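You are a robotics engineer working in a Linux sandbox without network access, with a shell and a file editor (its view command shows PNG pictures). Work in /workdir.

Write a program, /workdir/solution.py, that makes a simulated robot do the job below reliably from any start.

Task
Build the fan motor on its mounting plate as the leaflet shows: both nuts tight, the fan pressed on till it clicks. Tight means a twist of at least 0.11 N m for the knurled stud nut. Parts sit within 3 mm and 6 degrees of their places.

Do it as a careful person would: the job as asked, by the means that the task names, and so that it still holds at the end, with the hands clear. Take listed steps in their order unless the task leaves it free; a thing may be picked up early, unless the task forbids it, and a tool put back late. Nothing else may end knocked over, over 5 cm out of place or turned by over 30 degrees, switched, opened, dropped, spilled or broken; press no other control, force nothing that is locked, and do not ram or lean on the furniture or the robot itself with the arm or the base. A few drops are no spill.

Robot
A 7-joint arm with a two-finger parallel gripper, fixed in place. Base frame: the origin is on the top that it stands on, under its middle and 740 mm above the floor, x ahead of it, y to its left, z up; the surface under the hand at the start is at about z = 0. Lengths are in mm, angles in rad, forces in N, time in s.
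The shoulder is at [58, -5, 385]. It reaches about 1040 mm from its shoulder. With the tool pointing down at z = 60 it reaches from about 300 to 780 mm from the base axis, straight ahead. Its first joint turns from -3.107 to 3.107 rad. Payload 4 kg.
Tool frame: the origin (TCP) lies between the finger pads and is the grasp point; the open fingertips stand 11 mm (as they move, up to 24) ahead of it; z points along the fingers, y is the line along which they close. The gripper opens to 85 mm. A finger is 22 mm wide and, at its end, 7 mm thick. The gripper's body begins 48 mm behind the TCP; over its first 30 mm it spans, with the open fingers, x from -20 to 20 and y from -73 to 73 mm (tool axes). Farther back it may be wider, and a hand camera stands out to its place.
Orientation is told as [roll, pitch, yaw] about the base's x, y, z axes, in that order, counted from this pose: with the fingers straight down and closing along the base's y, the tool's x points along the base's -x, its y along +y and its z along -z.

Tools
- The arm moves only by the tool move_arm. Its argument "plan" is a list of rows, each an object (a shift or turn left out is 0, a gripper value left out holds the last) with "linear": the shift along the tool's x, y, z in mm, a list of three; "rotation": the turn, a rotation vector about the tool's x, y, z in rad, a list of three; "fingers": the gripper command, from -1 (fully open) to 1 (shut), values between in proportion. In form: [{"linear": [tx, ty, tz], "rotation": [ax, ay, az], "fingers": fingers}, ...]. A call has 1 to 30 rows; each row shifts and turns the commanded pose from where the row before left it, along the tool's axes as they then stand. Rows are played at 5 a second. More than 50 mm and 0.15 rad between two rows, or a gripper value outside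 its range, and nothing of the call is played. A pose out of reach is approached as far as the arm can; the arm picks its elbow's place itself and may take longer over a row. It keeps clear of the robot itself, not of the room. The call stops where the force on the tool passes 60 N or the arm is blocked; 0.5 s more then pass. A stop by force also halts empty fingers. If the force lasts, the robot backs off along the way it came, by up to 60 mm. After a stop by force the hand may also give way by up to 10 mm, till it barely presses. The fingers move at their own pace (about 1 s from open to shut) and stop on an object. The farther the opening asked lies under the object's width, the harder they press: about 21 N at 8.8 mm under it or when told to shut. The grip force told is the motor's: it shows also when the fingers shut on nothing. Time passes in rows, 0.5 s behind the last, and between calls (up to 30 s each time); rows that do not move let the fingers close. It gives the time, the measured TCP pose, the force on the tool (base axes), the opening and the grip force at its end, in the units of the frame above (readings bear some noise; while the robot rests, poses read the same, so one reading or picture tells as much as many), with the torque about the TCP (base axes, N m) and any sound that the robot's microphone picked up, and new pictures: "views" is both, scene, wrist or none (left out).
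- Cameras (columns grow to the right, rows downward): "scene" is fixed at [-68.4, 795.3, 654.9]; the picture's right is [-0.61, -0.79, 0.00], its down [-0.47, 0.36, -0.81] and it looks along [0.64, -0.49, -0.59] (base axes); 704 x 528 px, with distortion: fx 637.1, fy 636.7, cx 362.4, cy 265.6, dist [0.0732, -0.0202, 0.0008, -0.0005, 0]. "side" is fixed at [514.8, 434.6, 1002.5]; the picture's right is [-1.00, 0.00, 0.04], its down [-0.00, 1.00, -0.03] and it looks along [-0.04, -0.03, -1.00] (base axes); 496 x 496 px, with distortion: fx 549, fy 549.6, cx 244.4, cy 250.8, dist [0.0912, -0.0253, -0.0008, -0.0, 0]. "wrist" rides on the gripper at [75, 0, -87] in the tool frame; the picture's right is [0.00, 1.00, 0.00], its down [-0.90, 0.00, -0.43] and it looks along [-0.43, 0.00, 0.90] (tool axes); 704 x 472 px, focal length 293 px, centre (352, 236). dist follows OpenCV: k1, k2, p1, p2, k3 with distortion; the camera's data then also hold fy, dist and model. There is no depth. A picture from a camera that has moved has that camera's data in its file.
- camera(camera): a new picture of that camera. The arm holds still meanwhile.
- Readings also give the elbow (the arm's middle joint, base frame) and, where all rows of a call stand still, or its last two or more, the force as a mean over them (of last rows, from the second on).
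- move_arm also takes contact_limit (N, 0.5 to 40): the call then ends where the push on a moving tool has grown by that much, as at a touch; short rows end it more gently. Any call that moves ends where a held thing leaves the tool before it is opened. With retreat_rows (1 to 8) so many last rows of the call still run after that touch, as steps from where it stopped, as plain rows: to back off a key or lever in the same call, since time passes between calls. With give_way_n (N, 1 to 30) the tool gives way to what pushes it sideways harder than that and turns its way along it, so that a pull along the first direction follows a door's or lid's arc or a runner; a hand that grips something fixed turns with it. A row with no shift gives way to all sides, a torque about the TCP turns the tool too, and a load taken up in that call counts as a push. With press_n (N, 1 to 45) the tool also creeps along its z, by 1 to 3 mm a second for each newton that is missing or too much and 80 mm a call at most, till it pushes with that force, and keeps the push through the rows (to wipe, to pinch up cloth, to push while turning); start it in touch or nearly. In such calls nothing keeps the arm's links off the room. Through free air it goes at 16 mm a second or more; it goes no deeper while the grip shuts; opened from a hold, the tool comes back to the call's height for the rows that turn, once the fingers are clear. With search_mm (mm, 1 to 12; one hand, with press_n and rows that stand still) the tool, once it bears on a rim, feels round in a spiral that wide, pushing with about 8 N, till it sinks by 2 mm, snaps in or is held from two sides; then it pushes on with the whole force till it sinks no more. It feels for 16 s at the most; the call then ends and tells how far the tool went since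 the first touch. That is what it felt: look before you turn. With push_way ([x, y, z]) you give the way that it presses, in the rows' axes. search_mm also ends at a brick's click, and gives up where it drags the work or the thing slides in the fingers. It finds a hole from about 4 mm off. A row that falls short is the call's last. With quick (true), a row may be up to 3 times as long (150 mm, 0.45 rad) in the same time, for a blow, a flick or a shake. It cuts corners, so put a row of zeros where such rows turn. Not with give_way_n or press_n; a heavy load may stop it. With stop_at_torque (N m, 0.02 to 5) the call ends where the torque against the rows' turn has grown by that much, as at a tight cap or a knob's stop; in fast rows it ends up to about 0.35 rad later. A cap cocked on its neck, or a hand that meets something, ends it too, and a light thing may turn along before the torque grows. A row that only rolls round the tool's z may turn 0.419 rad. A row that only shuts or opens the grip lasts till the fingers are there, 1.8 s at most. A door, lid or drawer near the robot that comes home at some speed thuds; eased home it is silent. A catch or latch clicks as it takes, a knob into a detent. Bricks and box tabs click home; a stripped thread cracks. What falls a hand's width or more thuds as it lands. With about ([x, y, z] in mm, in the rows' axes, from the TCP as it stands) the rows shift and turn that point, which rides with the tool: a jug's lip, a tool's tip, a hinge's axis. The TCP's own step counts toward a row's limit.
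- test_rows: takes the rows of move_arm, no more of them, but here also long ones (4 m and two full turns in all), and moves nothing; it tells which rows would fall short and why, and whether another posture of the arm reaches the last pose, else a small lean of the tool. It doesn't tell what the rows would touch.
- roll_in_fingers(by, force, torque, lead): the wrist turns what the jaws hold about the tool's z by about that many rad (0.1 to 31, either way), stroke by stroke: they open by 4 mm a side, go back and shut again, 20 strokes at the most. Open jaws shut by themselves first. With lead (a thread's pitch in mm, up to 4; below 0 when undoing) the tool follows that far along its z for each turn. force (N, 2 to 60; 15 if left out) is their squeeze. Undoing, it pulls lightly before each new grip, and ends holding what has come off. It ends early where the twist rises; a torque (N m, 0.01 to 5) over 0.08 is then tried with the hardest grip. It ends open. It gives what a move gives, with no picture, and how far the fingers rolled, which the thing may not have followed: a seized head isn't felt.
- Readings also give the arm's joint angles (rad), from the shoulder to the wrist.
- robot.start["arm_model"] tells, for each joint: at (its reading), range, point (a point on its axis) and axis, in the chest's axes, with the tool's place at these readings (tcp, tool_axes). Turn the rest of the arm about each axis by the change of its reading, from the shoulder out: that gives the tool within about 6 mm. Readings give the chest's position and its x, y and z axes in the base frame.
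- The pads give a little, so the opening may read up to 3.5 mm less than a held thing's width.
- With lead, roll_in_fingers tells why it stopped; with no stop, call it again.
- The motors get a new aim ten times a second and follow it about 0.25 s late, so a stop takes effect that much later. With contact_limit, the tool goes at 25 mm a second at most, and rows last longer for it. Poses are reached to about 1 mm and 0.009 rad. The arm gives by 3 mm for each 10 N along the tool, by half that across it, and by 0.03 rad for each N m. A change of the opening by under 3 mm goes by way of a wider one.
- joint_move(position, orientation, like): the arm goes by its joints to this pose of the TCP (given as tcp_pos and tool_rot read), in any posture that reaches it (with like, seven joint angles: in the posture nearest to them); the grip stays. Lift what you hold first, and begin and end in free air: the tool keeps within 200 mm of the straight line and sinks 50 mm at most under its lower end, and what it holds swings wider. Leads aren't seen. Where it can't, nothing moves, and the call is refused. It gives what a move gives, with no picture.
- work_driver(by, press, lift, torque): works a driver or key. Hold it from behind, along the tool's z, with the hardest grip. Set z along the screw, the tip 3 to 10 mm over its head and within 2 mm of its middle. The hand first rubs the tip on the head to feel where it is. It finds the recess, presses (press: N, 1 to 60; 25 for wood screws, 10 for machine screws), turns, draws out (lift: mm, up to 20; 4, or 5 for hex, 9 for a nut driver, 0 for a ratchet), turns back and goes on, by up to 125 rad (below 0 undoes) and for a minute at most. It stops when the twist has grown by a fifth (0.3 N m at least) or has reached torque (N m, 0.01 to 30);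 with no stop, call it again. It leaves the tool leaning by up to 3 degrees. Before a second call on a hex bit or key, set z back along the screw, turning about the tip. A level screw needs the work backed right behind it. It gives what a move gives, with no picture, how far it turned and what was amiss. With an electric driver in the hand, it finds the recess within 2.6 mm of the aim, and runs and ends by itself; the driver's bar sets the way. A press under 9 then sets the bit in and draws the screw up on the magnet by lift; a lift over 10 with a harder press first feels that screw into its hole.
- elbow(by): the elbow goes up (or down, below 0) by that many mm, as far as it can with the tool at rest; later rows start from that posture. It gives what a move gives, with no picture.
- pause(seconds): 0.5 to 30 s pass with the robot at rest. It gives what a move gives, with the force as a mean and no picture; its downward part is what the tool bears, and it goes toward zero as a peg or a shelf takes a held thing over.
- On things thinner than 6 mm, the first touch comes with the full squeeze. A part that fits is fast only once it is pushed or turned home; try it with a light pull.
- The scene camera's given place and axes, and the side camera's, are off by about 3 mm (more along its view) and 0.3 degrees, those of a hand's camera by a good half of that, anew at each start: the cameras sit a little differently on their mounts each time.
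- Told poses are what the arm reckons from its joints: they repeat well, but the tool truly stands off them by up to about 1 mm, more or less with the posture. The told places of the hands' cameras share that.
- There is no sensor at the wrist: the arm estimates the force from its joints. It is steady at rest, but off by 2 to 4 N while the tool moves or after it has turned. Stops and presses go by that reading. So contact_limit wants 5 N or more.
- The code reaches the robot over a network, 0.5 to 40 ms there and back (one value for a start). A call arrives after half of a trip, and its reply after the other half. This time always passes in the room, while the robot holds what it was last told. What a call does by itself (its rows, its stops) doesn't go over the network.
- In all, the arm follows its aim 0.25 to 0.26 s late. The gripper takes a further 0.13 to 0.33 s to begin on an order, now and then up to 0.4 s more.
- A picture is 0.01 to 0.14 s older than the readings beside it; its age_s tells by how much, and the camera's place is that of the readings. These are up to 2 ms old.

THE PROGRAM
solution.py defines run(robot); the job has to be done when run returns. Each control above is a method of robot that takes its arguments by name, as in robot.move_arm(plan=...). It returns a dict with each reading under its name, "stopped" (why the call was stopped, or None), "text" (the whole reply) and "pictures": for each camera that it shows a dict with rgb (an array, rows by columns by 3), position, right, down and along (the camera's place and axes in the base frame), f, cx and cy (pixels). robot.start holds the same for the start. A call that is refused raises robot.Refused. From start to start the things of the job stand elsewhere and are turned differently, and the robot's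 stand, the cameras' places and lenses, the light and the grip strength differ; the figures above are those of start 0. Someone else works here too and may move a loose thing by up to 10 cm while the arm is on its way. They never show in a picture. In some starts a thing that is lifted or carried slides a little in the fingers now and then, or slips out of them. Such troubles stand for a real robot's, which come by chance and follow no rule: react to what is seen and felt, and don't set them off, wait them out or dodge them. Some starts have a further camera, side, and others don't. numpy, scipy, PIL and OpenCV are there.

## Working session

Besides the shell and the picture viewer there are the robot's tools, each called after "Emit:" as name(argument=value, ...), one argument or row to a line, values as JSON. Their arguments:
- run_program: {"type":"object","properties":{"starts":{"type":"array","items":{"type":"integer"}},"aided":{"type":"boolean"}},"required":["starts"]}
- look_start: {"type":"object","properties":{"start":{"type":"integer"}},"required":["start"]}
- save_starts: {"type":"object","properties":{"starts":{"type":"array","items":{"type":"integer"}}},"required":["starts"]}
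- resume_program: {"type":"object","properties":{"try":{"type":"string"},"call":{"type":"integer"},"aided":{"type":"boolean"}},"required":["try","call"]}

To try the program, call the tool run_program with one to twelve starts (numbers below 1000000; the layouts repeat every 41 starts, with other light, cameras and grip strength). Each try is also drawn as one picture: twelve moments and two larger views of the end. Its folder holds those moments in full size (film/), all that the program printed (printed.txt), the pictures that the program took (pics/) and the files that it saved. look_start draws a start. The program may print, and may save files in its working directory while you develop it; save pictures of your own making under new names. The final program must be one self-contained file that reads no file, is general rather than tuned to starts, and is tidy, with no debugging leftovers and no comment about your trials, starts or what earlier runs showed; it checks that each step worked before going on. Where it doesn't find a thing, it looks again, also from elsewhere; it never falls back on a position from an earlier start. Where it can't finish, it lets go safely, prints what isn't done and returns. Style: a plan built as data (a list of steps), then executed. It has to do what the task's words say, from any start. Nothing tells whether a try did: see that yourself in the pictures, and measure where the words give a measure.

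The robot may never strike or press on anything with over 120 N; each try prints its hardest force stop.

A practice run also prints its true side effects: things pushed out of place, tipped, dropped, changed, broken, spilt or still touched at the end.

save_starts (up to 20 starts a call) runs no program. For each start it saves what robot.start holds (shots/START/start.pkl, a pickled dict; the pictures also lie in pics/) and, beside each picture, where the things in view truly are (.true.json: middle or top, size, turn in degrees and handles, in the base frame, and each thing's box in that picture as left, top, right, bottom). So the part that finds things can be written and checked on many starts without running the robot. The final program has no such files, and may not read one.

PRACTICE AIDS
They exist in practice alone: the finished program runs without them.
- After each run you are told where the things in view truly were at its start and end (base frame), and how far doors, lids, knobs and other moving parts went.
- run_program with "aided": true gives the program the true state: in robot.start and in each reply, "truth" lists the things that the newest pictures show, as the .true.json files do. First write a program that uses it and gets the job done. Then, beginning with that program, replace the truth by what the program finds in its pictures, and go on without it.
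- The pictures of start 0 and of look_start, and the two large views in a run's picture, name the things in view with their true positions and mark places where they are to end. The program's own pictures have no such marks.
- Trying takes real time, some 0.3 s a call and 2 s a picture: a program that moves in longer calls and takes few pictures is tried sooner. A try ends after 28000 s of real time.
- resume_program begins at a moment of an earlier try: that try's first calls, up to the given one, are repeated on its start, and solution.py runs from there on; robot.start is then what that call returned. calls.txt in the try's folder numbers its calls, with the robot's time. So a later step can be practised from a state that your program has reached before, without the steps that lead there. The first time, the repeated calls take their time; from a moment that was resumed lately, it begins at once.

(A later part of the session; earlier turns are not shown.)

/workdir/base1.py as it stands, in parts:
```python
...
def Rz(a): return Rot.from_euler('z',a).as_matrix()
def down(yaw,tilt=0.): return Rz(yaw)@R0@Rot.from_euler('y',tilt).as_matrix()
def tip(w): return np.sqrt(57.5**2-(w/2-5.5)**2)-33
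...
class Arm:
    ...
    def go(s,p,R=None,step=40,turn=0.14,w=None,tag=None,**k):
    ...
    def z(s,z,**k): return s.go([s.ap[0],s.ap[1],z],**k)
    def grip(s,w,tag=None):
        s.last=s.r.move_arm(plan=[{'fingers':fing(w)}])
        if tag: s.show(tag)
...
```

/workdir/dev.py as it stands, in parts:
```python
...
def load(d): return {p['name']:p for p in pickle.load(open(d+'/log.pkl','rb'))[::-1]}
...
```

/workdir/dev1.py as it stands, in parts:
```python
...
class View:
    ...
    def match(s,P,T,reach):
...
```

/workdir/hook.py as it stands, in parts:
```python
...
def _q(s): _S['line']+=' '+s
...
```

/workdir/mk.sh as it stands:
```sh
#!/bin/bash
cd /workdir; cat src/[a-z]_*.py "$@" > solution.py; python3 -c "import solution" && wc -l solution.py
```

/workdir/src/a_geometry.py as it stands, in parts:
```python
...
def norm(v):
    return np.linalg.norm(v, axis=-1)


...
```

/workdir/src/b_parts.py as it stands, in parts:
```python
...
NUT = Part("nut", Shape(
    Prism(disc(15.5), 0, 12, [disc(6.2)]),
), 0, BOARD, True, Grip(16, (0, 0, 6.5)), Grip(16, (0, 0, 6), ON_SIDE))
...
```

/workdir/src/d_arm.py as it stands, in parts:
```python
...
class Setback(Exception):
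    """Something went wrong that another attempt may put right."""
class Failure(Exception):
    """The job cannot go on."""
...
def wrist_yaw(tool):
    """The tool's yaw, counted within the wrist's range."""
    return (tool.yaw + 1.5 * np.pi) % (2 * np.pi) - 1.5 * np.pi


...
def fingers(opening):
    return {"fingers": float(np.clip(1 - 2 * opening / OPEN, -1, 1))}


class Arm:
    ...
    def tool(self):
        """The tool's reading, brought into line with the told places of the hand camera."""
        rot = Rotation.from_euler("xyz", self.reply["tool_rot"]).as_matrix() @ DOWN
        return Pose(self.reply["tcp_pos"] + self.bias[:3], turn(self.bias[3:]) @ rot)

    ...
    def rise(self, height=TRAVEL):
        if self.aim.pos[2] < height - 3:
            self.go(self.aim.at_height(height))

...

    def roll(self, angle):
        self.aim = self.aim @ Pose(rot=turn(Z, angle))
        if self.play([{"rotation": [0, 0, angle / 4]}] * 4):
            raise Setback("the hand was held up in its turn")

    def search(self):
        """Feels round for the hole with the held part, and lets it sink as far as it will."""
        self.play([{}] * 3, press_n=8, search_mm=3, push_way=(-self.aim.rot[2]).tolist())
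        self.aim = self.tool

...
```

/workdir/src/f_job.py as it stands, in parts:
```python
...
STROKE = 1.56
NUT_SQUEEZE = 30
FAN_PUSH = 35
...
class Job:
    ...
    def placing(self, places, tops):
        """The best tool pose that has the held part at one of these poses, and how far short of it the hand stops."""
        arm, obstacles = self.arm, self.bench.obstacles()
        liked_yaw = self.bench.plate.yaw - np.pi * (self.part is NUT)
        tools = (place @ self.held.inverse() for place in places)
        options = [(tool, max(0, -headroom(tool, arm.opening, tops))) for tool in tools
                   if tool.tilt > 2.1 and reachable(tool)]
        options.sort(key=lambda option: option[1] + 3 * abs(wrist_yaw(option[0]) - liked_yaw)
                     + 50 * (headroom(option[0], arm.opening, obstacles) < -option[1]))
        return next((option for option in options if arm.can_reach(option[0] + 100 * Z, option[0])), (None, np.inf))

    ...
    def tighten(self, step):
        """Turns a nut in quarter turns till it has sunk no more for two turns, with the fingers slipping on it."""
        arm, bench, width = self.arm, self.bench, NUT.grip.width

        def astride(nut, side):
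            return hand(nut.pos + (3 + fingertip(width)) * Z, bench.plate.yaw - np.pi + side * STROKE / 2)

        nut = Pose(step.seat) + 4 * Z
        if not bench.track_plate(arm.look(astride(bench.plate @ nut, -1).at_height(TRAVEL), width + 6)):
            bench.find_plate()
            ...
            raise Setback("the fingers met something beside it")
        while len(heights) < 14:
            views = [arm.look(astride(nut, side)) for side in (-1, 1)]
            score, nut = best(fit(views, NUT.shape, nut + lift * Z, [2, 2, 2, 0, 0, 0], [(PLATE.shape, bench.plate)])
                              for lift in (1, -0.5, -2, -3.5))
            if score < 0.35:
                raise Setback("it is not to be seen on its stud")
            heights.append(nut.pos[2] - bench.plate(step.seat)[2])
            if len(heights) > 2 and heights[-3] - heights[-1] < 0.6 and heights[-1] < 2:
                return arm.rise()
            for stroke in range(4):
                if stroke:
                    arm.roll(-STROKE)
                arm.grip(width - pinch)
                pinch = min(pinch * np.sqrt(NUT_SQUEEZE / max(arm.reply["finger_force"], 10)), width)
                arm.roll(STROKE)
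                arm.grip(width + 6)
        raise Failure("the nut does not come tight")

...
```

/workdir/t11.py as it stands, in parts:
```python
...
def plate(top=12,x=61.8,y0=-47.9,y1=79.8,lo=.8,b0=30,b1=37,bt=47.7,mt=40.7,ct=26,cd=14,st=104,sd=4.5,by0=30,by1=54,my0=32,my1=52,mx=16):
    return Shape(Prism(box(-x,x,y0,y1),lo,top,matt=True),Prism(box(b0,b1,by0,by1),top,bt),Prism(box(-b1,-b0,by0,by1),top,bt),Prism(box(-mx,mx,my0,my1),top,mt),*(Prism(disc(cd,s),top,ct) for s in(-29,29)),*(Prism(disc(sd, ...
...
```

Emit:
run_program(
  starts=[0,34,32,31],
  aided=true,
)

```text
start 0: the program ran to its end; ended at 115 s after 47 calls; force stops 0; side effects: none; picture: runs/022_start0/film.png
truly, at the start (base frame, mm): bearing bracket middle [712.0, 361.0, 19.0], turned 162.0 degrees; bearing bracket middle [613.0, 393.0, 19.0], turned 162.0 degrees; stud spacer middle [305.0, 256.0, 15.0], turned 164.0 degrees; stud spacer middle [265.0, 267.0, 15.0], turned 164.0 degrees; stud spacer middle [318.0, 301.0, 15.0], turned 164.0 degrees; stud spacer middle [278.0, 312.0, 15.0], turned 164.0 degrees; laminated motor frame middle [683.0, 276.0, 17.0], turned 162.0 degrees; field coil middle [587.0, 306.0, 24.0], turned 168.0 degrees; rotor middle [203.0, 398.0, 63.0], turned 164.0 degrees; knurled stud nut middle [325.0, 361.0, 14.0], turned 164.0 degrees; knurled stud nut middle [275.0, 376.0, 14.0], turned 164.0 degrees; fan middle [186.0, 312.0, 21.0], turned 164.0 degrees; motor leaflet middle [444.0, 63.0, 133.0], turned -178.0 degrees; motor mounting plate middle [440.0, 320.0, 52.0], turned 180.0 degrees; core board middle [646.0, 324.0, 8.0], turned 162.0 degrees
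truly, at the end (base frame, mm): bearing bracket middle [712.0, 361.0, 19.0], turned 162.0 degrees; bearing bracket middle [613.0, 393.0, 19.0], turned 162.0 degrees; stud spacer middle [306.0, 256.0, 15.0], turned 164.0 degrees; stud spacer middle [265.0, 267.0, 15.0], turned 164.0 degrees; stud spacer middle [319.0, 301.0, 15.0], turned 164.0 degrees; stud spacer middle [278.0, 313.0, 15.0], turned 164.0 degrees; laminated motor frame middle [683.0, 276.0, 17.0], turned 162.0 degrees; field coil middle [587.0, 306.0, 24.0], turned 168.0 degrees; rotor middle [203.0, 399.0, 63.0], turned 164.0 degrees; knurled stud nut middle [325.0, 362.0, 14.0], turned 166.0 degrees; knurled stud nut middle [275.0, 376.0, 14.0], turned 164.0 degrees; fan middle [186.0, 312.0, 21.0], turned 164.0 degrees; rotor board middle [244.0, 331.0, 12.0], turned 164.0 degrees; motor mounting plate middle [440.0, 320.0, 52.0], turned 180.0 degrees; motor leaflet middle [444.0, 63.0, 133.0], turned -178.0 degrees; core board middle [646.0, 324.0, 8.0], turned 162.0 degrees
20.6 0.0:4 0.1:7 0.1:11 0.3:13 1.6:13 3.2:12 4.5:13
21.1 0.0:3 0.0:7 0.0:9 0.2:13 1.5:13 3.1:13 4.4:13

start 34: the program ran to its end; ended at 118 s after 47 calls; force stops 0; side effects: none; picture: runs/022_start34/film.png
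truly, at the start (base frame, mm): bearing bracket middle [692.0, 362.0, 19.0], turned 172.0 degrees; bearing bracket middle [589.0, 376.0, 19.0], turned 172.0 degrees; stud spacer middle [304.0, 302.0, 15.0], turned -174.0 degrees; stud spacer middle [262.0, 297.0, 15.0], turned -174.0 degrees; stud spacer middle [299.0, 348.0, 15.0], turned -174.0 degrees; stud spacer middle [257.0, 344.0, 15.0], turned -174.0 degrees; laminated motor frame middle [677.0, 273.0, 17.0], turned 172.0 degrees; field coil middle [578.0, 286.0, 24.0], turned 178.0 degrees; rotor middle [156.0, 396.0, 63.0], turned -174.0 degrees; knurled stud nut middle [283.0, 407.0, 14.0], turned -174.0 degrees; knurled stud nut middle [232.0, 402.0, 14.0], turned -174.0 degrees; fan middle [172.0, 310.0, 21.0], turned -174.0 degrees; motor leaflet middle [431.0, 85.0, 133.0], turned 179.0 degrees
truly, at the end (base frame, mm): bearing bracket middle [692.0, 362.0, 19.0], turned 172.0 degrees; bearing bracket middle [589.0, 376.0, 19.0], turned 172.0 degrees; stud spacer middle [304.0, 302.0, 15.0], turned -174.0 degrees; stud spacer middle [262.0, 298.0, 15.0], turned -174.0 degrees; stud spacer middle [299.0, 349.0, 15.0], turned -174.0 degrees; stud spacer middle [257.0, 344.0, 15.0], turned -174.0 degrees; laminated motor frame middle [677.0, 273.0, 17.0], turned 172.0 degrees; field coil middle [578.0, 286.0, 24.0], turned 178.0 degrees; rotor middle [156.0, 397.0, 63.0], turned -174.0 degrees; knurled stud nut middle [282.0, 406.0, 14.0], turned -174.0 degrees; knurled stud nut middle [232.0, 402.0, 14.0], turned -174.0 degrees; fan middle [172.0, 310.0, 21.0], turned -174.0 degrees; rotor board middle [219.0, 349.0, 12.0], turned -174.0 degrees; motor mounting plate middle [440.0, 320.0, 52.0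], turned 180.0 degrees; motor leaflet middle [431.0, 85.0, 133.0], turned 179.0 degrees; core board middle [632.0, 314.0, 8.0], turned 172.0 degrees
22.9 0.0:4 0.0:6 0.1:11 0.1:13 1.3:14 2.7:15 4.2:15
23.4 0.0:2 0.0:6 0.1:9 0.1:13 0.6:14 2.5:14 3.7:14

start 32: the program ran to its end; ended at 117 s after 47 calls; force stops 0; side effects: none; picture: runs/022_start32/film.png
truly, at the start (base frame, mm): bearing bracket middle [696.0, 395.0, 19.0], turned 179.0 degrees; bearing bracket middle [592.0, 396.0, 19.0], turned 179.0 degrees; stud spacer middle [312.0, 290.0, 15.0], turned -170.0 degrees; stud spacer middle [270.0, 283.0, 15.0], turned -170.0 degrees; stud spacer middle [304.0, 336.0, 15.0], turned -170.0 degrees; stud spacer middle [262.0, 329.0, 15.0], turned -170.0 degrees; laminated motor frame middle [693.0, 305.0, 17.0], turned 179.0 degrees; field coil middle [593.0, 305.0, 24.0], turned -175.0 degrees; rotor middle [157.0, 374.0, 63.0], turned -170.0 degrees; knurled stud nut middle [284.0, 393.0, 14.0], turned -170.0 degrees; knurled stud nut middle [233.0, 385.0, 14.0], turned -170.0 degrees; fan middle [180.0, 289.0, 21.0], turned -170.0 degrees; motor leaflet middle [430.0, 99.0, 133.0], turned -180.0 degrees; motor mounting plate middle [440.0, 320.0, 52.0], turned 180.0 degrees; core board middle [644.0, 339.0, 8.0], turned 179.0 degrees
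truly, at the end (base frame, mm): bearing bracket middle [696.0, 395.0, 19.0], turned 179.0 degrees; bearing bracket middle [592.0, 396.0, 19.0], turned 179.0 degrees; stud spacer middle [312.0, 290.0, 15.0], turned -170.0 degrees; stud spacer middle [270.0, 283.0, 15.0], turned -170.0 degrees; stud spacer middle [304.0, 336.0, 15.0], turned -170.0 degrees; stud spacer middle [263.0, 329.0, 15.0], turned -170.0 degrees; laminated motor frame middle [693.0, 305.0, 17.0], turned 179.0 degrees; field coil middle [593.0, 305.0, 24.0], turned -175.0 degrees; rotor middle [158.0, 374.0, 63.0], turned -170.0 degrees; knurled stud nut middle [283.0, 393.0, 14.0], turned -170.0 degrees; knurled stud nut middle [233.0, 385.0, 14.0], turned -170.0 degrees; fan middle [180.0, 289.0, 21.0], turned -170.0 degrees; rotor board middle [224.0, 331.0, 12.0], turned -170.0 degrees; motor mounting plate middle [440.0, 320.0, 52.0], turned 180.0 degrees; motor leaflet middle [430.0, 99.0, 133.0], turned -180.0 degrees; core board middle [644.0, 339.0, 8.0], turned 179.0 degrees
25.0 0.1:2 0.1:7 0.1:9 0.2:13 1.1:14 2.5:14 4.7:14
24.7 0.0:5 0.1:7 0.1:11 0.2:13 1.4:14 2.7:14 4.1:14

start 31: the program ran to its end; ended at 116 s after 47 calls; force stops 0; side effects: none; picture: runs/022_start31/film.png
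truly, at the start (base frame, mm): bearing bracket middle [686.0, 386.0, 19.0], turned 175.0 degrees; bearing bracket middle [583.0, 396.0, 19.0], turned 175.0 degrees; stud spacer middle [295.0, 255.0, 15.0], turned 171.0 degrees; stud spacer middle [253.0, 261.0, 15.0], turned 171.0 degrees; stud spacer middle [302.0, 301.0, 15.0], turned 171.0 degrees; stud spacer middle [261.0, 308.0, 15.0], turned 171.0 degrees; laminated motor frame middle [676.0, 297.0, 17.0], turned 175.0 degrees; field coil middle [576.0, 305.0, 24.0], turned -179.0 degrees; rotor middle [175.0, 384.0, 63.0], turned 171.0 degrees; knurled stud nut middle [301.0, 362.0, 14.0], turned 171.0 degrees; knurled stud nut middle [250.0, 370.0, 14.0], turned 171.0 degrees; fan middle [169.0, 296.0, 21.0], turned 171.0 degrees; motor leaflet middle [456.0, 95.0, 133.0], turned 176.0 degrees; motor mounting plate middle [440.0, 320.0, 52.0], turned 180.0 degrees; rotor board middle [224.0, 322.0, 12.0], turned 171.0 degrees; core board middle [629.0, 335.0, 8.0], turned 175.0 degrees
truly, at the end (base frame, mm): bearing bracket middle [686.0, 386.0, 19.0], turned 175.0 degrees; bearing bracket middle [583.0, 396.0, 19.0], turned 175.0 degrees; stud spacer middle [295.0, 255.0, 15.0], turned 171.0 degrees; stud spacer middle [253.0, 262.0, 15.0], turned 171.0 degrees; stud spacer middle [302.0, 302.0, 15.0], turned 171.0 degrees; stud spacer middle [261.0, 308.0, 15.0], turned 171.0 degrees; laminated motor frame middle [676.0, 297.0, 17.0], turned 175.0 degrees; field coil middle [576.0, 305.0, 24.0], turned -179.0 degrees; rotor middle [175.0, 384.0, 63.0], turned 171.0 degrees; knurled stud nut middle [302.0, 362.0, 14.0], turned 171.0 degrees; knurled stud nut middle [250.0, 371.0, 14.0], turned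 171.0 degrees; fan middle [169.0, 296.0, 21.0], turned 171.0 degrees; rotor board middle [224.0, 322.0, 12.0], turned 171.0 degrees; motor mounting plate middle [440.0, 320.0, 52.0], turned 180.0 degrees; motor leaflet middle [456.0, 95.0, 133.0], turned 176.0 degrees; core board middle [629.0, 335.0, 8.0], turned 175.0 degrees
39.6 0.0:5 0.0:7 0.0:11 0.1:14 0.1:18 0.1:20 0.1:23
39.9 0.0:2 0.0:5 0.0:10 0.0:12 0.0:16 0.0:19 0.1:22
```

```bash
cd /workdir && cat > t23.py <<'E'
import re,glob,numpy as np
for d in sorted(glob.glob('runs/021_*')):
    T=open(d+'/trace.txt').read()
    for blk in T.split('===== ')[1:]:
        if 'tighten' not in blk.split('\n')[0]: continue
        rec=[]
        for l in blk.split('\n'):
            m=re.search(r'^\d+ [\d.]+ (\d+) .*F \[(.*?)\] \[(.*?)\] w ([\d.]+) ([\d.]+)',l)
            if m: rec.append((int(m[1]),float(m[3].split(',')[2]),float(m[4]),float(m[5])))
        g=[(a[1]-b[1],a[2],a[3]) for a,b in zip(rec,rec[1:]) if a[0]==4 and a[3]>5]
        g=np.array(g)
        print(d[5:],'F %.0f'%g[-1,2],'free w %.2f+-%.2f dT %.3f | tight w %.2f+-%.2f dT %.3f+-%.3f max %.2f'%(g[4:24,1].mean(),g[4:24,1].std(),g[4:24,0].mean(),g[24:,1].mean(),g[24:,1].std(),g[24:,0].mean(),g[24:,0].std(),g[24:,0].max()))
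E
python3 t23.py; cat base1.py; tail -5 runs/008_start0/calls.txt; python3 -c "
import pickle
s=pickle.load(open('shots/5/start.pkl','rb')); print(s.keys()); print(s['text'][:1500])"
```

```text
021_start14 F 26 free w 15.80+-0.00 dT -0.010 | tight w 15.80+-0.00 dT 0.048+-0.011 max 0.06
021_start14 F 26 free w 15.80+-0.00 dT 0.008 | tight w 15.50+-0.00 dT 0.084+-0.038 max 0.14
021_start15 F 32 free w 16.00+-0.00 dT 0.010 | tight w 15.50+-0.00 dT 0.096+-0.036 max 0.16
021_start15 F 28 free w 16.00+-0.00 dT -0.009 | tight w 15.81+-0.24 dT 0.079+-0.034 max 0.14
021_start16 F 29 free w 15.50+-0.00 dT -0.011 | tight w 16.10+-0.00 dT 0.034+-0.027 max 0.09
021_start26 F 35 free w 15.90+-0.20 dT 0.005 | tight w 15.88+-0.22 dT 0.130+-0.071 max 0.27
021_start26 F 36 free w 16.00+-0.00 dT 0.011 | tight w 15.69+-0.24 dT 0.080+-0.064 max 0.22
021_start27 F 26 free w 15.60+-0.00 dT 0.007 | tight w 15.65+-0.13 dT 0.020+-0.049 max 0.11
021_start27 F 26 free w 15.60+-0.00 dT -0.020 | tight w 15.60+-0.00 dT -0.022+-0.036 max 0.03
021_start28 F 26 free w 15.52+-0.07 dT 0.022 | tight w 15.57+-0.13 dT 0.062+-0.035 max 0.13
021_start28 F 26 free w 15.50+-0.00 dT -0.017 | tight w 15.76+-0.10 dT 0.036+-0.034 max 0.08
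021_start31 F 29 free w 16.10+-0.00 dT -0.030 | tight w 15.85+-0.25 dT 0.115+-0.118 max 0.29
021_start32 F 25 free w 15.62+-0.09 dT -0.010 | tight w 16.00+-0.00 dT 0.066+-0.035 max 0.12
021_start32 F 25 free w 15.62+-0.09 dT -0.006 | tight w 15.85+-0.19 dT 0.009+-0.038 max 0.08
021_start33 F 30 free w 15.59+-0.21 dT -0.005 | tight w 16.10+-0.00 dT 0.070+-0.041 max 0.14
021_start33 F 32 free w 15.59+-0.21 dT -0.013 | tight w 16.10+-0.00 dT 0.018+-0.038 max 0.06
021_start34 F 23 free w 15.70+-0.00 dT -0.011 | tight w 15.74+-0.10 dT 0.019+-0.041 max 0.07
021_start34 F 22 free w 15.77+-0.13 dT -0.014 | tight w 15.70+-0.00 dT 0.005+-0.031 max 0.04
021_start9 F 32 free w 15.94+-0.14 dT -0.016 | tight w 16.00+-0.00 dT 0.084+-0.083 max 0.18
021_start9 F 26 free w 15.98+-0.09 dT 0.005 | tight w 15.85+-0.19 dT 0.092+-0.045 max 0.16
import numpy as np, pickle, time
from scipy.spatial.transform import Rotation as Rot
R0=np.diag([-1.,1.,-1.])
def rot_of(rpy): return Rot.from_euler('xyz',rpy).as_matrix()@R0
def Rz(a): return Rot.from_euler('z',a).as_matrix()
def down(yaw,tilt=0.): return Rz(yaw)@R0@Rot.from_euler('y',tilt).as_matrix()
def tip(w): return np.sqrt(57.5**2-(w/2-5.5)**2)-33
def fing(w): return float(np.clip(1-2*w/85,-1,1))
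CAM=np.array([75.,0,-87]); ALONG=np.array([-0.43,0,0.903])
SKIP=('clock','tcp_pos','tool_rot','ft_force','torque','grip_width','finger_force','joint','elbow','chest')
class Arm:
    def __init__(s,robot):
        s.r=robot; s.last=robot.start; s.log=[]; s.sync()
    def sync(s): s.ap=s.p; s.aR=s.R
    @property
    def p(s): return np.array(s.last['tcp_pos'],float)
    @property
    def R(s): return rot_of(s.last['tool_rot'])
    def show(s,tag):
        l=s.last
        extra=[x for x in l['text'].split('\n') if not x.startswith(SKIP)]
        print(f"{l['clock']:6.1f} {tag:10s}",l['tcp_pos'],'e',np.round(s.p-s.ap,1),np.round(Rot.from_matrix(s.R@s.aR.T).as_rotvec()*1000).astype(int),'F',l['ft_force'],'T',l['torque'],'w',l['grip_width'],l['finger_force'],extra or '')
    def go(s,p,R=None,step=40,turn=0.14,w=None,tag=None,**k):
        R=s.aR if R is None else R; p=np.array(p,float)
        rv=Rot.from_matrix(s.aR.T@R).as_rotvec()
        n=int(max(1,np.ceil(np.linalg.norm(p-s.ap)/step),np.ceil(np.linalg.norm(rv)/turn)))
        rows=[];Rc=s.aR
        for i in range(n):
            rows.append({'linear':(Rc.T@(p-s.ap)/n).tolist(),'rotation':(rv/n).tolist()})
            Rc=Rc@Rot.from_rotvec(rv/n).as_matrix()
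        if w is not None: rows[0]['fingers']=fing(w)
        s.ap=p; s.aR=R
        for i in range(0,len(rows),30):
            s.last=s.r.move_arm(plan=rows[i:i+30],**k)
            if s.last['stopped']: break
        if tag or s.last['stopped']: s.show(tag or 'STOP')
        if s.last['stopped']: s.sync()
        return s.last
    def z(s,z,**k): return s.go([s.ap[0],s.ap[1],z],**k)
    def grip(s,w,tag=None):
        s.last=s.r.move_arm(plan=[{'fingers':fing(w)}])
        if tag: s.show(tag)
    def snap(s,name,cam='wrist'):
        r=s.r.camera(camera=cam); pic=dict(r['pictures'][cam]); pic['name']=name; pic['tcp']=s.p; pic['R']=s.R; pic['truth']=r.get('truth'); pic['w']=s.last['grip_width']; pic['q']=s.last['joint angles']
        s.log.append(pic); return pic
    def save(s,fn='log.pkl'): pickle.dump(s.log,open(fn,'wb'))
237 514.3 s roll_in_fingers
238 514.3 s camera
239 515.5 s move_arm
240 515.5 s camera
241 515.5 s camera
dict_keys(['stopped', 'text', 'clock', 'tcp_pos', 'tool_rot', 'ft_force', 'torque', 'grip_width', 'finger_force', 'joint angles', 'elbow', 'chest position', 'chest axes', 'pictures', 'arm_model'])
clock: 0.0
tcp_pos: [225.2, 484.8, 283.2]
tool_rot: [0.002, 0.0, -0.002]
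ft_force: [0.0, 0.0, 0.0]
torque: [0.0, 0.0, 0.0]
grip_width: 85.1
finger_force: 0.2
joint angles: [1.136, 0.593, -0.171, 1.456, 0.106, 1.1, 1.813]
elbow: [164.0, 210.0, 733.9]
chest position: [-0.0, 0.1, 384.7]
chest axes: [[1.0, -0.0004, 0.0], [0.0004, 1.0, 0.0], [0.0, 0.0, 1.0]]
```

```bash
cd /workdir && cp base1.py solution.py && cat >> solution.py <<'E'
def run(robot):
    a=Arm(robot)
    def yaw():
        r=robot.camera(camera='wrist'); return [t['yaw'] for t in r['truth'] if 'nut' in t['name'] and t['centre'][2]>80]+[t['yaw'] for t in r['truth'] if 'mounting' in t['name']]
    c=np.array([410.8,303.7,88+3+tip(16)])
    a.go(a.p+[0,0,60],w=24); 
    a.go(c+[0,0,60],down(np.pi-1.2),turn=.14); a.go(c+[0,0,60],down(np.pi+.78)); a.go(c,step=10,tag='at')
    print('start',yaw())
    def roll(x,n=4,**k):
        a.aR=a.aR@Rz(x); a.last=robot.move_arm(plan=[{'rotation':[0,0,x/n]}]*n,**k)
    a.grip(0); out=[]
    for i in range(26):
        roll(.06,1); out.append('%.1f/%.2f/%.0f'%(a.last['grip_width'],a.last['torque'][2],a.last['finger_force']))
    print(' '.join(out)); a.grip(22); print(a.last['torque']); roll(-1.56); print('slow',yaw())
    def reset():
        roll(1.56)
        for i in range(5):
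            a.grip(0); roll(-1.56); a.grip(22); y=yaw()
            if y[0]>-135 and y[0]<100: break
            roll(1.56)
        for i in range(3): a.grip(0); roll(1.56); a.grip(22); roll(-1.56)
        print(' reset',y,yaw())
    for i in range(4): a.grip(0); roll(1.56); a.grip(22); roll(-1.56)
    print('plain4',yaw())
    for i in range(4):
        a.grip(30); robot.move_arm(plan=[{'rotation':[0,0,.13],'fingers':1}]*12); a.aR=a.aR@Rz(1.56); a.grip(22); roll(-1.56)
    print('impact4',yaw())
    for i in range(4):
        a.grip(0); roll(1.56,28); a.grip(22); roll(-1.56)
    print('slow4',yaw())
    for ax,nm in (([0,1,0],'y'),([0,-1,0],'-y')):
        for i in range(2):
            a.grip(0); d=np.array(ax)*1.0
            robot.move_arm(plan=[{'linear':d.tolist()}]); r=robot.move_arm(plan=[{'rotation':[0,0,.13]}]*12,about=(-d).tolist()); robot.move_arm(plan=[{'linear':(-d).tolist()}]); a.aR=a.aR@Rz(1.56); a.grip(22); roll(-1.56)
        print('side',nm,r['ft_force'],yaw())
    a.go(c+[0,0,30]); a.grip(8); a.z(100+tip(8)+1,step=10,tag='over')
    for F in (20,30,42):
        for i in range(2):
            a.z(100+tip(8)-.36*F,step=3); f=a.last['ft_force']; roll(1.56,8); a.z(100+tip(8)+2,step=5); roll(-1.56)
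        print('press',F,f,a.last['grip_width'],yaw())
    a.z(170)
E
```

```text
(no output)
```

Emit:
resume_program(
  try="008_start0",
  call=241,
  aided=true,
)

```text
start 0: the program ran to its end; ended at 716 s after 143 calls; force stops 0; side effects: none; picture: runs/023_start0/film.png
truly, at the start (base frame, mm): bearing bracket middle [712.0, 361.0, 19.0], turned 162.0 degrees; bearing bracket middle [613.0, 393.0, 19.0], turned 162.0 degrees; stud spacer middle [305.0, 256.0, 15.0], turned 164.0 degrees; stud spacer middle [265.0, 267.0, 15.0], turned 164.0 degrees; stud spacer middle [318.0, 301.0, 15.0], turned 164.0 degrees; stud spacer middle [278.0, 312.0, 15.0], turned 164.0 degrees; laminated motor frame middle [683.0, 276.0, 17.0], turned 162.0 degrees; field coil middle [587.0, 306.0, 24.0], turned 168.0 degrees; rotor middle [203.0, 398.0, 63.0], turned 164.0 degrees; knurled stud nut middle [325.0, 361.0, 14.0], turned 164.0 degrees; knurled stud nut middle [275.0, 376.0, 14.0], turned 164.0 degrees; fan middle [186.0, 312.0, 21.0], turned 164.0 degrees; motor leaflet middle [444.0, 63.0, 133.0], turned -178.0 degrees; motor mounting plate middle [440.0, 320.0, 52.0], turned 180.0 degrees; core board middle [646.0, 324.0, 8.0], turned 162.0 degrees
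truly, at the end (base frame, mm): bearing bracket middle [440.0, 303.0, 84.0], turned -180.0 degrees; bearing bracket middle [440.0, 303.0, 30.0], turned 180.0 degrees; stud spacer middle [411.0, 304.0, 41.0], turned 168.0 degrees; stud spacer middle [411.0, 304.0, 73.0], turned 162.0 degrees; stud spacer middle [469.0, 303.0, 41.0], turned 167.0 degrees; stud spacer middle [469.0, 304.0, 73.0], turned 166.0 degrees; laminated motor frame middle [440.0, 320.0, 57.0], turned 180.0 degrees; field coil middle [441.0, 346.0, 57.0], turned 180.0 degrees; rotor middle [440.0, 303.0, 73.0], turned 160.0 degrees; knurled stud nut middle [411.0, 304.0, 94.0], turned -168.0 degrees; knurled stud nut middle [275.0, 376.0, 14.0], turned 164.0 degrees; fan middle [186.0, 312.0, 21.0], turned 164.0 degrees; motor mounting plate middle [440.0, 320.0, 52.0], turned 180.0 degrees; rotor board middle [244.0, 331.0, 12.0], turned 164.0 degrees; motor leaflet middle [444.0, 63.0, 133.0], turned -178.0 degrees; core board middle [646.0, 324.0, 8.0], turned 162.0 degrees
 526.4 at         [410.2, 302.8, 114.5] e [-0.6 -0.9 -0.9] [ 4 -1 -1] F [-4.5, 2.5, -5.6] T [-0.32, -0.27, -0.08] w 24.8 0.0 
start [-155.0, 180.0]
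15.9/-0.11/21 15.5/-0.14/21 15.5/-0.06/21 15.9/-0.16/21 15.9/-0.19/21 15.9/-0.26/21 15.9/-0.20/21 15.9/-0.05/21 15.5/-0.14/21 15.5/-0.13/20 15.9/-0.11/21 15.9/-0.12/21 15.9/-0.15/21 15.9/-0.16/21 15.5/-0.03/21 15.5/-0.06/21 15.9/-0.05/20 15.9/-0.10/21 15.9/-0.10/21 15.9/-0.12/21 15.9/-0.07/21 15.5/-0.10/21 15.5/-0.14/21 15.9/0.03/21 15.9/-0.05/20 15.9/-0.21/21
[-0.35, -0.41, -0.28]
slow [-158.0, 180.0]
plain4 [-159.0, 180.0]
impact4 [-161.0, 180.0]
slow4 [-165.0, 180.0]
side y [-4.2, 5.4, -6.4] [-166.0, 180.0]
side -y [-4.5, 3.4, -7.1] [-167.0, 180.0]
 675.7 over       [409.6, 302.6, 124.2] e [-1.2 -1.1 -1.3] [-1 -4  1] F [-5.5, 2.6, -6.7] T [-0.18, -0.51, -0.25] w 8.1 0.0 
press 20 [-9.7, -0.7, 10.4] 8.1 [-167.0, 180.0]
press 30 [-11.5, -2.3, 17.4] 8.1 [-167.0, 180.0]
 706.2 STOP       [413.5, 302.0, 123.7] e [ 2.7 -1.7 -2.8] [0 0 8] F [-4.5, 3.1, -6.2] T [-0.35, -0.38, -0.1] w 8.1 0.0 ['stopped in row 4: the held thing left the tool; the commanded pose is now the measured one']
 713.0 STOP       [414.1, 299.1, 123.8] e [ 0.6 -2.9 -2.7] [-6  3  2] F [-5.3, 3.4, -5.5] T [-0.38, -0.6, -0.3] w 8.1 0.1 ['stopped in row 4: the held thing left the tool; the commanded pose is now the measured one']
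press 42 [-13.4, -1.3, 22.8] 8.9 [-168.0, 180.0]
```

```bash
cd /workdir
python3 - <<'E'
p='src/f_job.py'; s=open(p).read()
s=s.replace("NUT_SQUEEZE = 30","NUT_SQUEEZE = 26")
s=s.replace('''        liked_yaw = self.bench.plate.yaw - np.pi * (self.part is NUT)
''','').replace("wrist_yaw(option[0]) - liked_yaw","wrist_yaw(option[0]) - self.bench.plate.yaw")
old=s[s.index("            if len(heights) > 2 and heights[-3]"):s.index('        raise Failure("the nut does not come tight")')]
new='''            home = len(heights) > 2 and heights[-3] - heights[-1] < 0.6 and heights[-1] < 2
            for stroke in range(4):
                if stroke:
                    arm.roll(-STROKE)
                arm.grip(width - pinch)
                pinch = min(pinch * np.sqrt(NUT_SQUEEZE / max(arm.reply["finger_force"], 10)), width)
                arm.roll(STROKE, rows=28 if home else 4)
                arm.grip(width + 6)
            if home:
                return arm.rise()
'''
s=s.replace(old,new)
s=s.replace('"""Turns a nut in quarter turns till it has sunk no more for two turns, with the fingers slipping on it."""',
 '"""Turns a nut till it has sunk no more for two turns, and ends with a slow turn of the slipping fingers."""')
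open(p,'w').write(s)
p='src/d_arm.py'; s=open(p).read()
s=s.replace('def roll(self, angle):','def roll(self, angle, rows=4):').replace('[{"rotation": [0, 0, angle / 4]}] * 4','[{"rotation": [0, 0, angle / rows]}] * rows')
open(p,'w').write(s)
E
cat > t24.py <<'E'
import re,glob,numpy as np
for d in sorted(glob.glob('runs/0*/trace.txt')):
    L=open(d).read().split('\n')
    for i,l in enumerate(L):
        if 'left the tool' in l:
            P=[]
            for k in L[i::-1]:
                m=re.match(r'\d+ ([\d.]+) (\d+) .*?\[([-\d.]+), ([-\d.]+), ([-\d.]+)\] \[.* w ([\d.]+) ([\d.]+)',k)
                if m:
                    P.append([float(x) for x in m.groups()])
                    if len(P)>1 and P[-1][6]<3: break
            P=np.array(P[:-1])
            if len(P)>1: print(d,[x for x in L[:i] if x.startswith('=====')][-1:],'t %.1f (prev %.1f)'%(P[0,0]-P[-1,0],P[1,0]-P[-1,0]),'path %.0f'%np.linalg.norm(np.diff(P[:,2:5],axis=0),axis=1).sum())
E
python3 t24.py
cat > drop2.py <<'E'

_D=dict(left=None,done=set(),rng=None)
_DROP=dict(bracket=.35,spacer=.3,frame=.4,coil=.5,rotor=.5,nut=.5,fan=.9)
_play=Arm.play
def _dplay(self,rows,**o):
    job=_S['job']
    if _D['rng'] is None: _D['rng']=np.random.default_rng([int(abs(x)*10) for x in self.robot.start['tcp_pos']]+[_SEED])
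    rng=_D['rng']
    if self.loaded and _S['tag'] not in _D['done']:
        _D['done'].add(_S['tag'])
        if rng.random()<_DROP[job.part.name.split()[-1]]: _D['left']=rng.uniform(25,260)
    if not self.loaded: _D['left']=None
    if self.loaded and _D['left'] is not None and not o:
        d=np.cumsum([norm(r.get('linear',[0,0,0])) for r in rows])
        if d[-1]<_D['left']: _D['left']-=d[-1]
        else:
            k=int(np.searchsorted(d,_D['left'])); _D['left']=None; self.loaded=False
            rows=[dict(r) for r in rows[:k+2]]; rows[max(k-3,0)].update(fingers(self.opening+8))
            _play(self,rows); self.aim=self.tool; _q('DROP%s'%self.tool.pos.astype(int))
            raise Setback('dropped')
    return _play(self,rows,**o)
Arm.play=_dplay
Job.tighten=lambda s,step:None
_print=print
def print(*a):
    s=' '.join(map(str,a)); _q('<<'+s.split(':')[-1][:60]+'>>' if s.startswith('Setback') else s[:90])
    if not s.startswith('Setback'): _print(s[:130] if 'Error' not in s else s)
_SEED=1
E
./mk.sh hook.py drop2.py
```

```text
runs/019_start15/trace.txt ['===== 1spacer_mount'] t 5.6 (prev 4.9) path 303
runs/019_start17/trace.txt ['===== 3frame_mount'] t 3.5 (prev 1.5) path 133
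runs/021_start16/trace.txt ['===== 11nut_mount'] t 7.4 (prev 2.8) path 191
runs/021_start30/trace.txt ['===== 3frame_mount'] t 2.5 (prev 0.0) path 25
runs/021_start31/trace.txt ['===== 11nut_mount'] t 11.0 (prev 2.9) path 292
1276 solution.py
```

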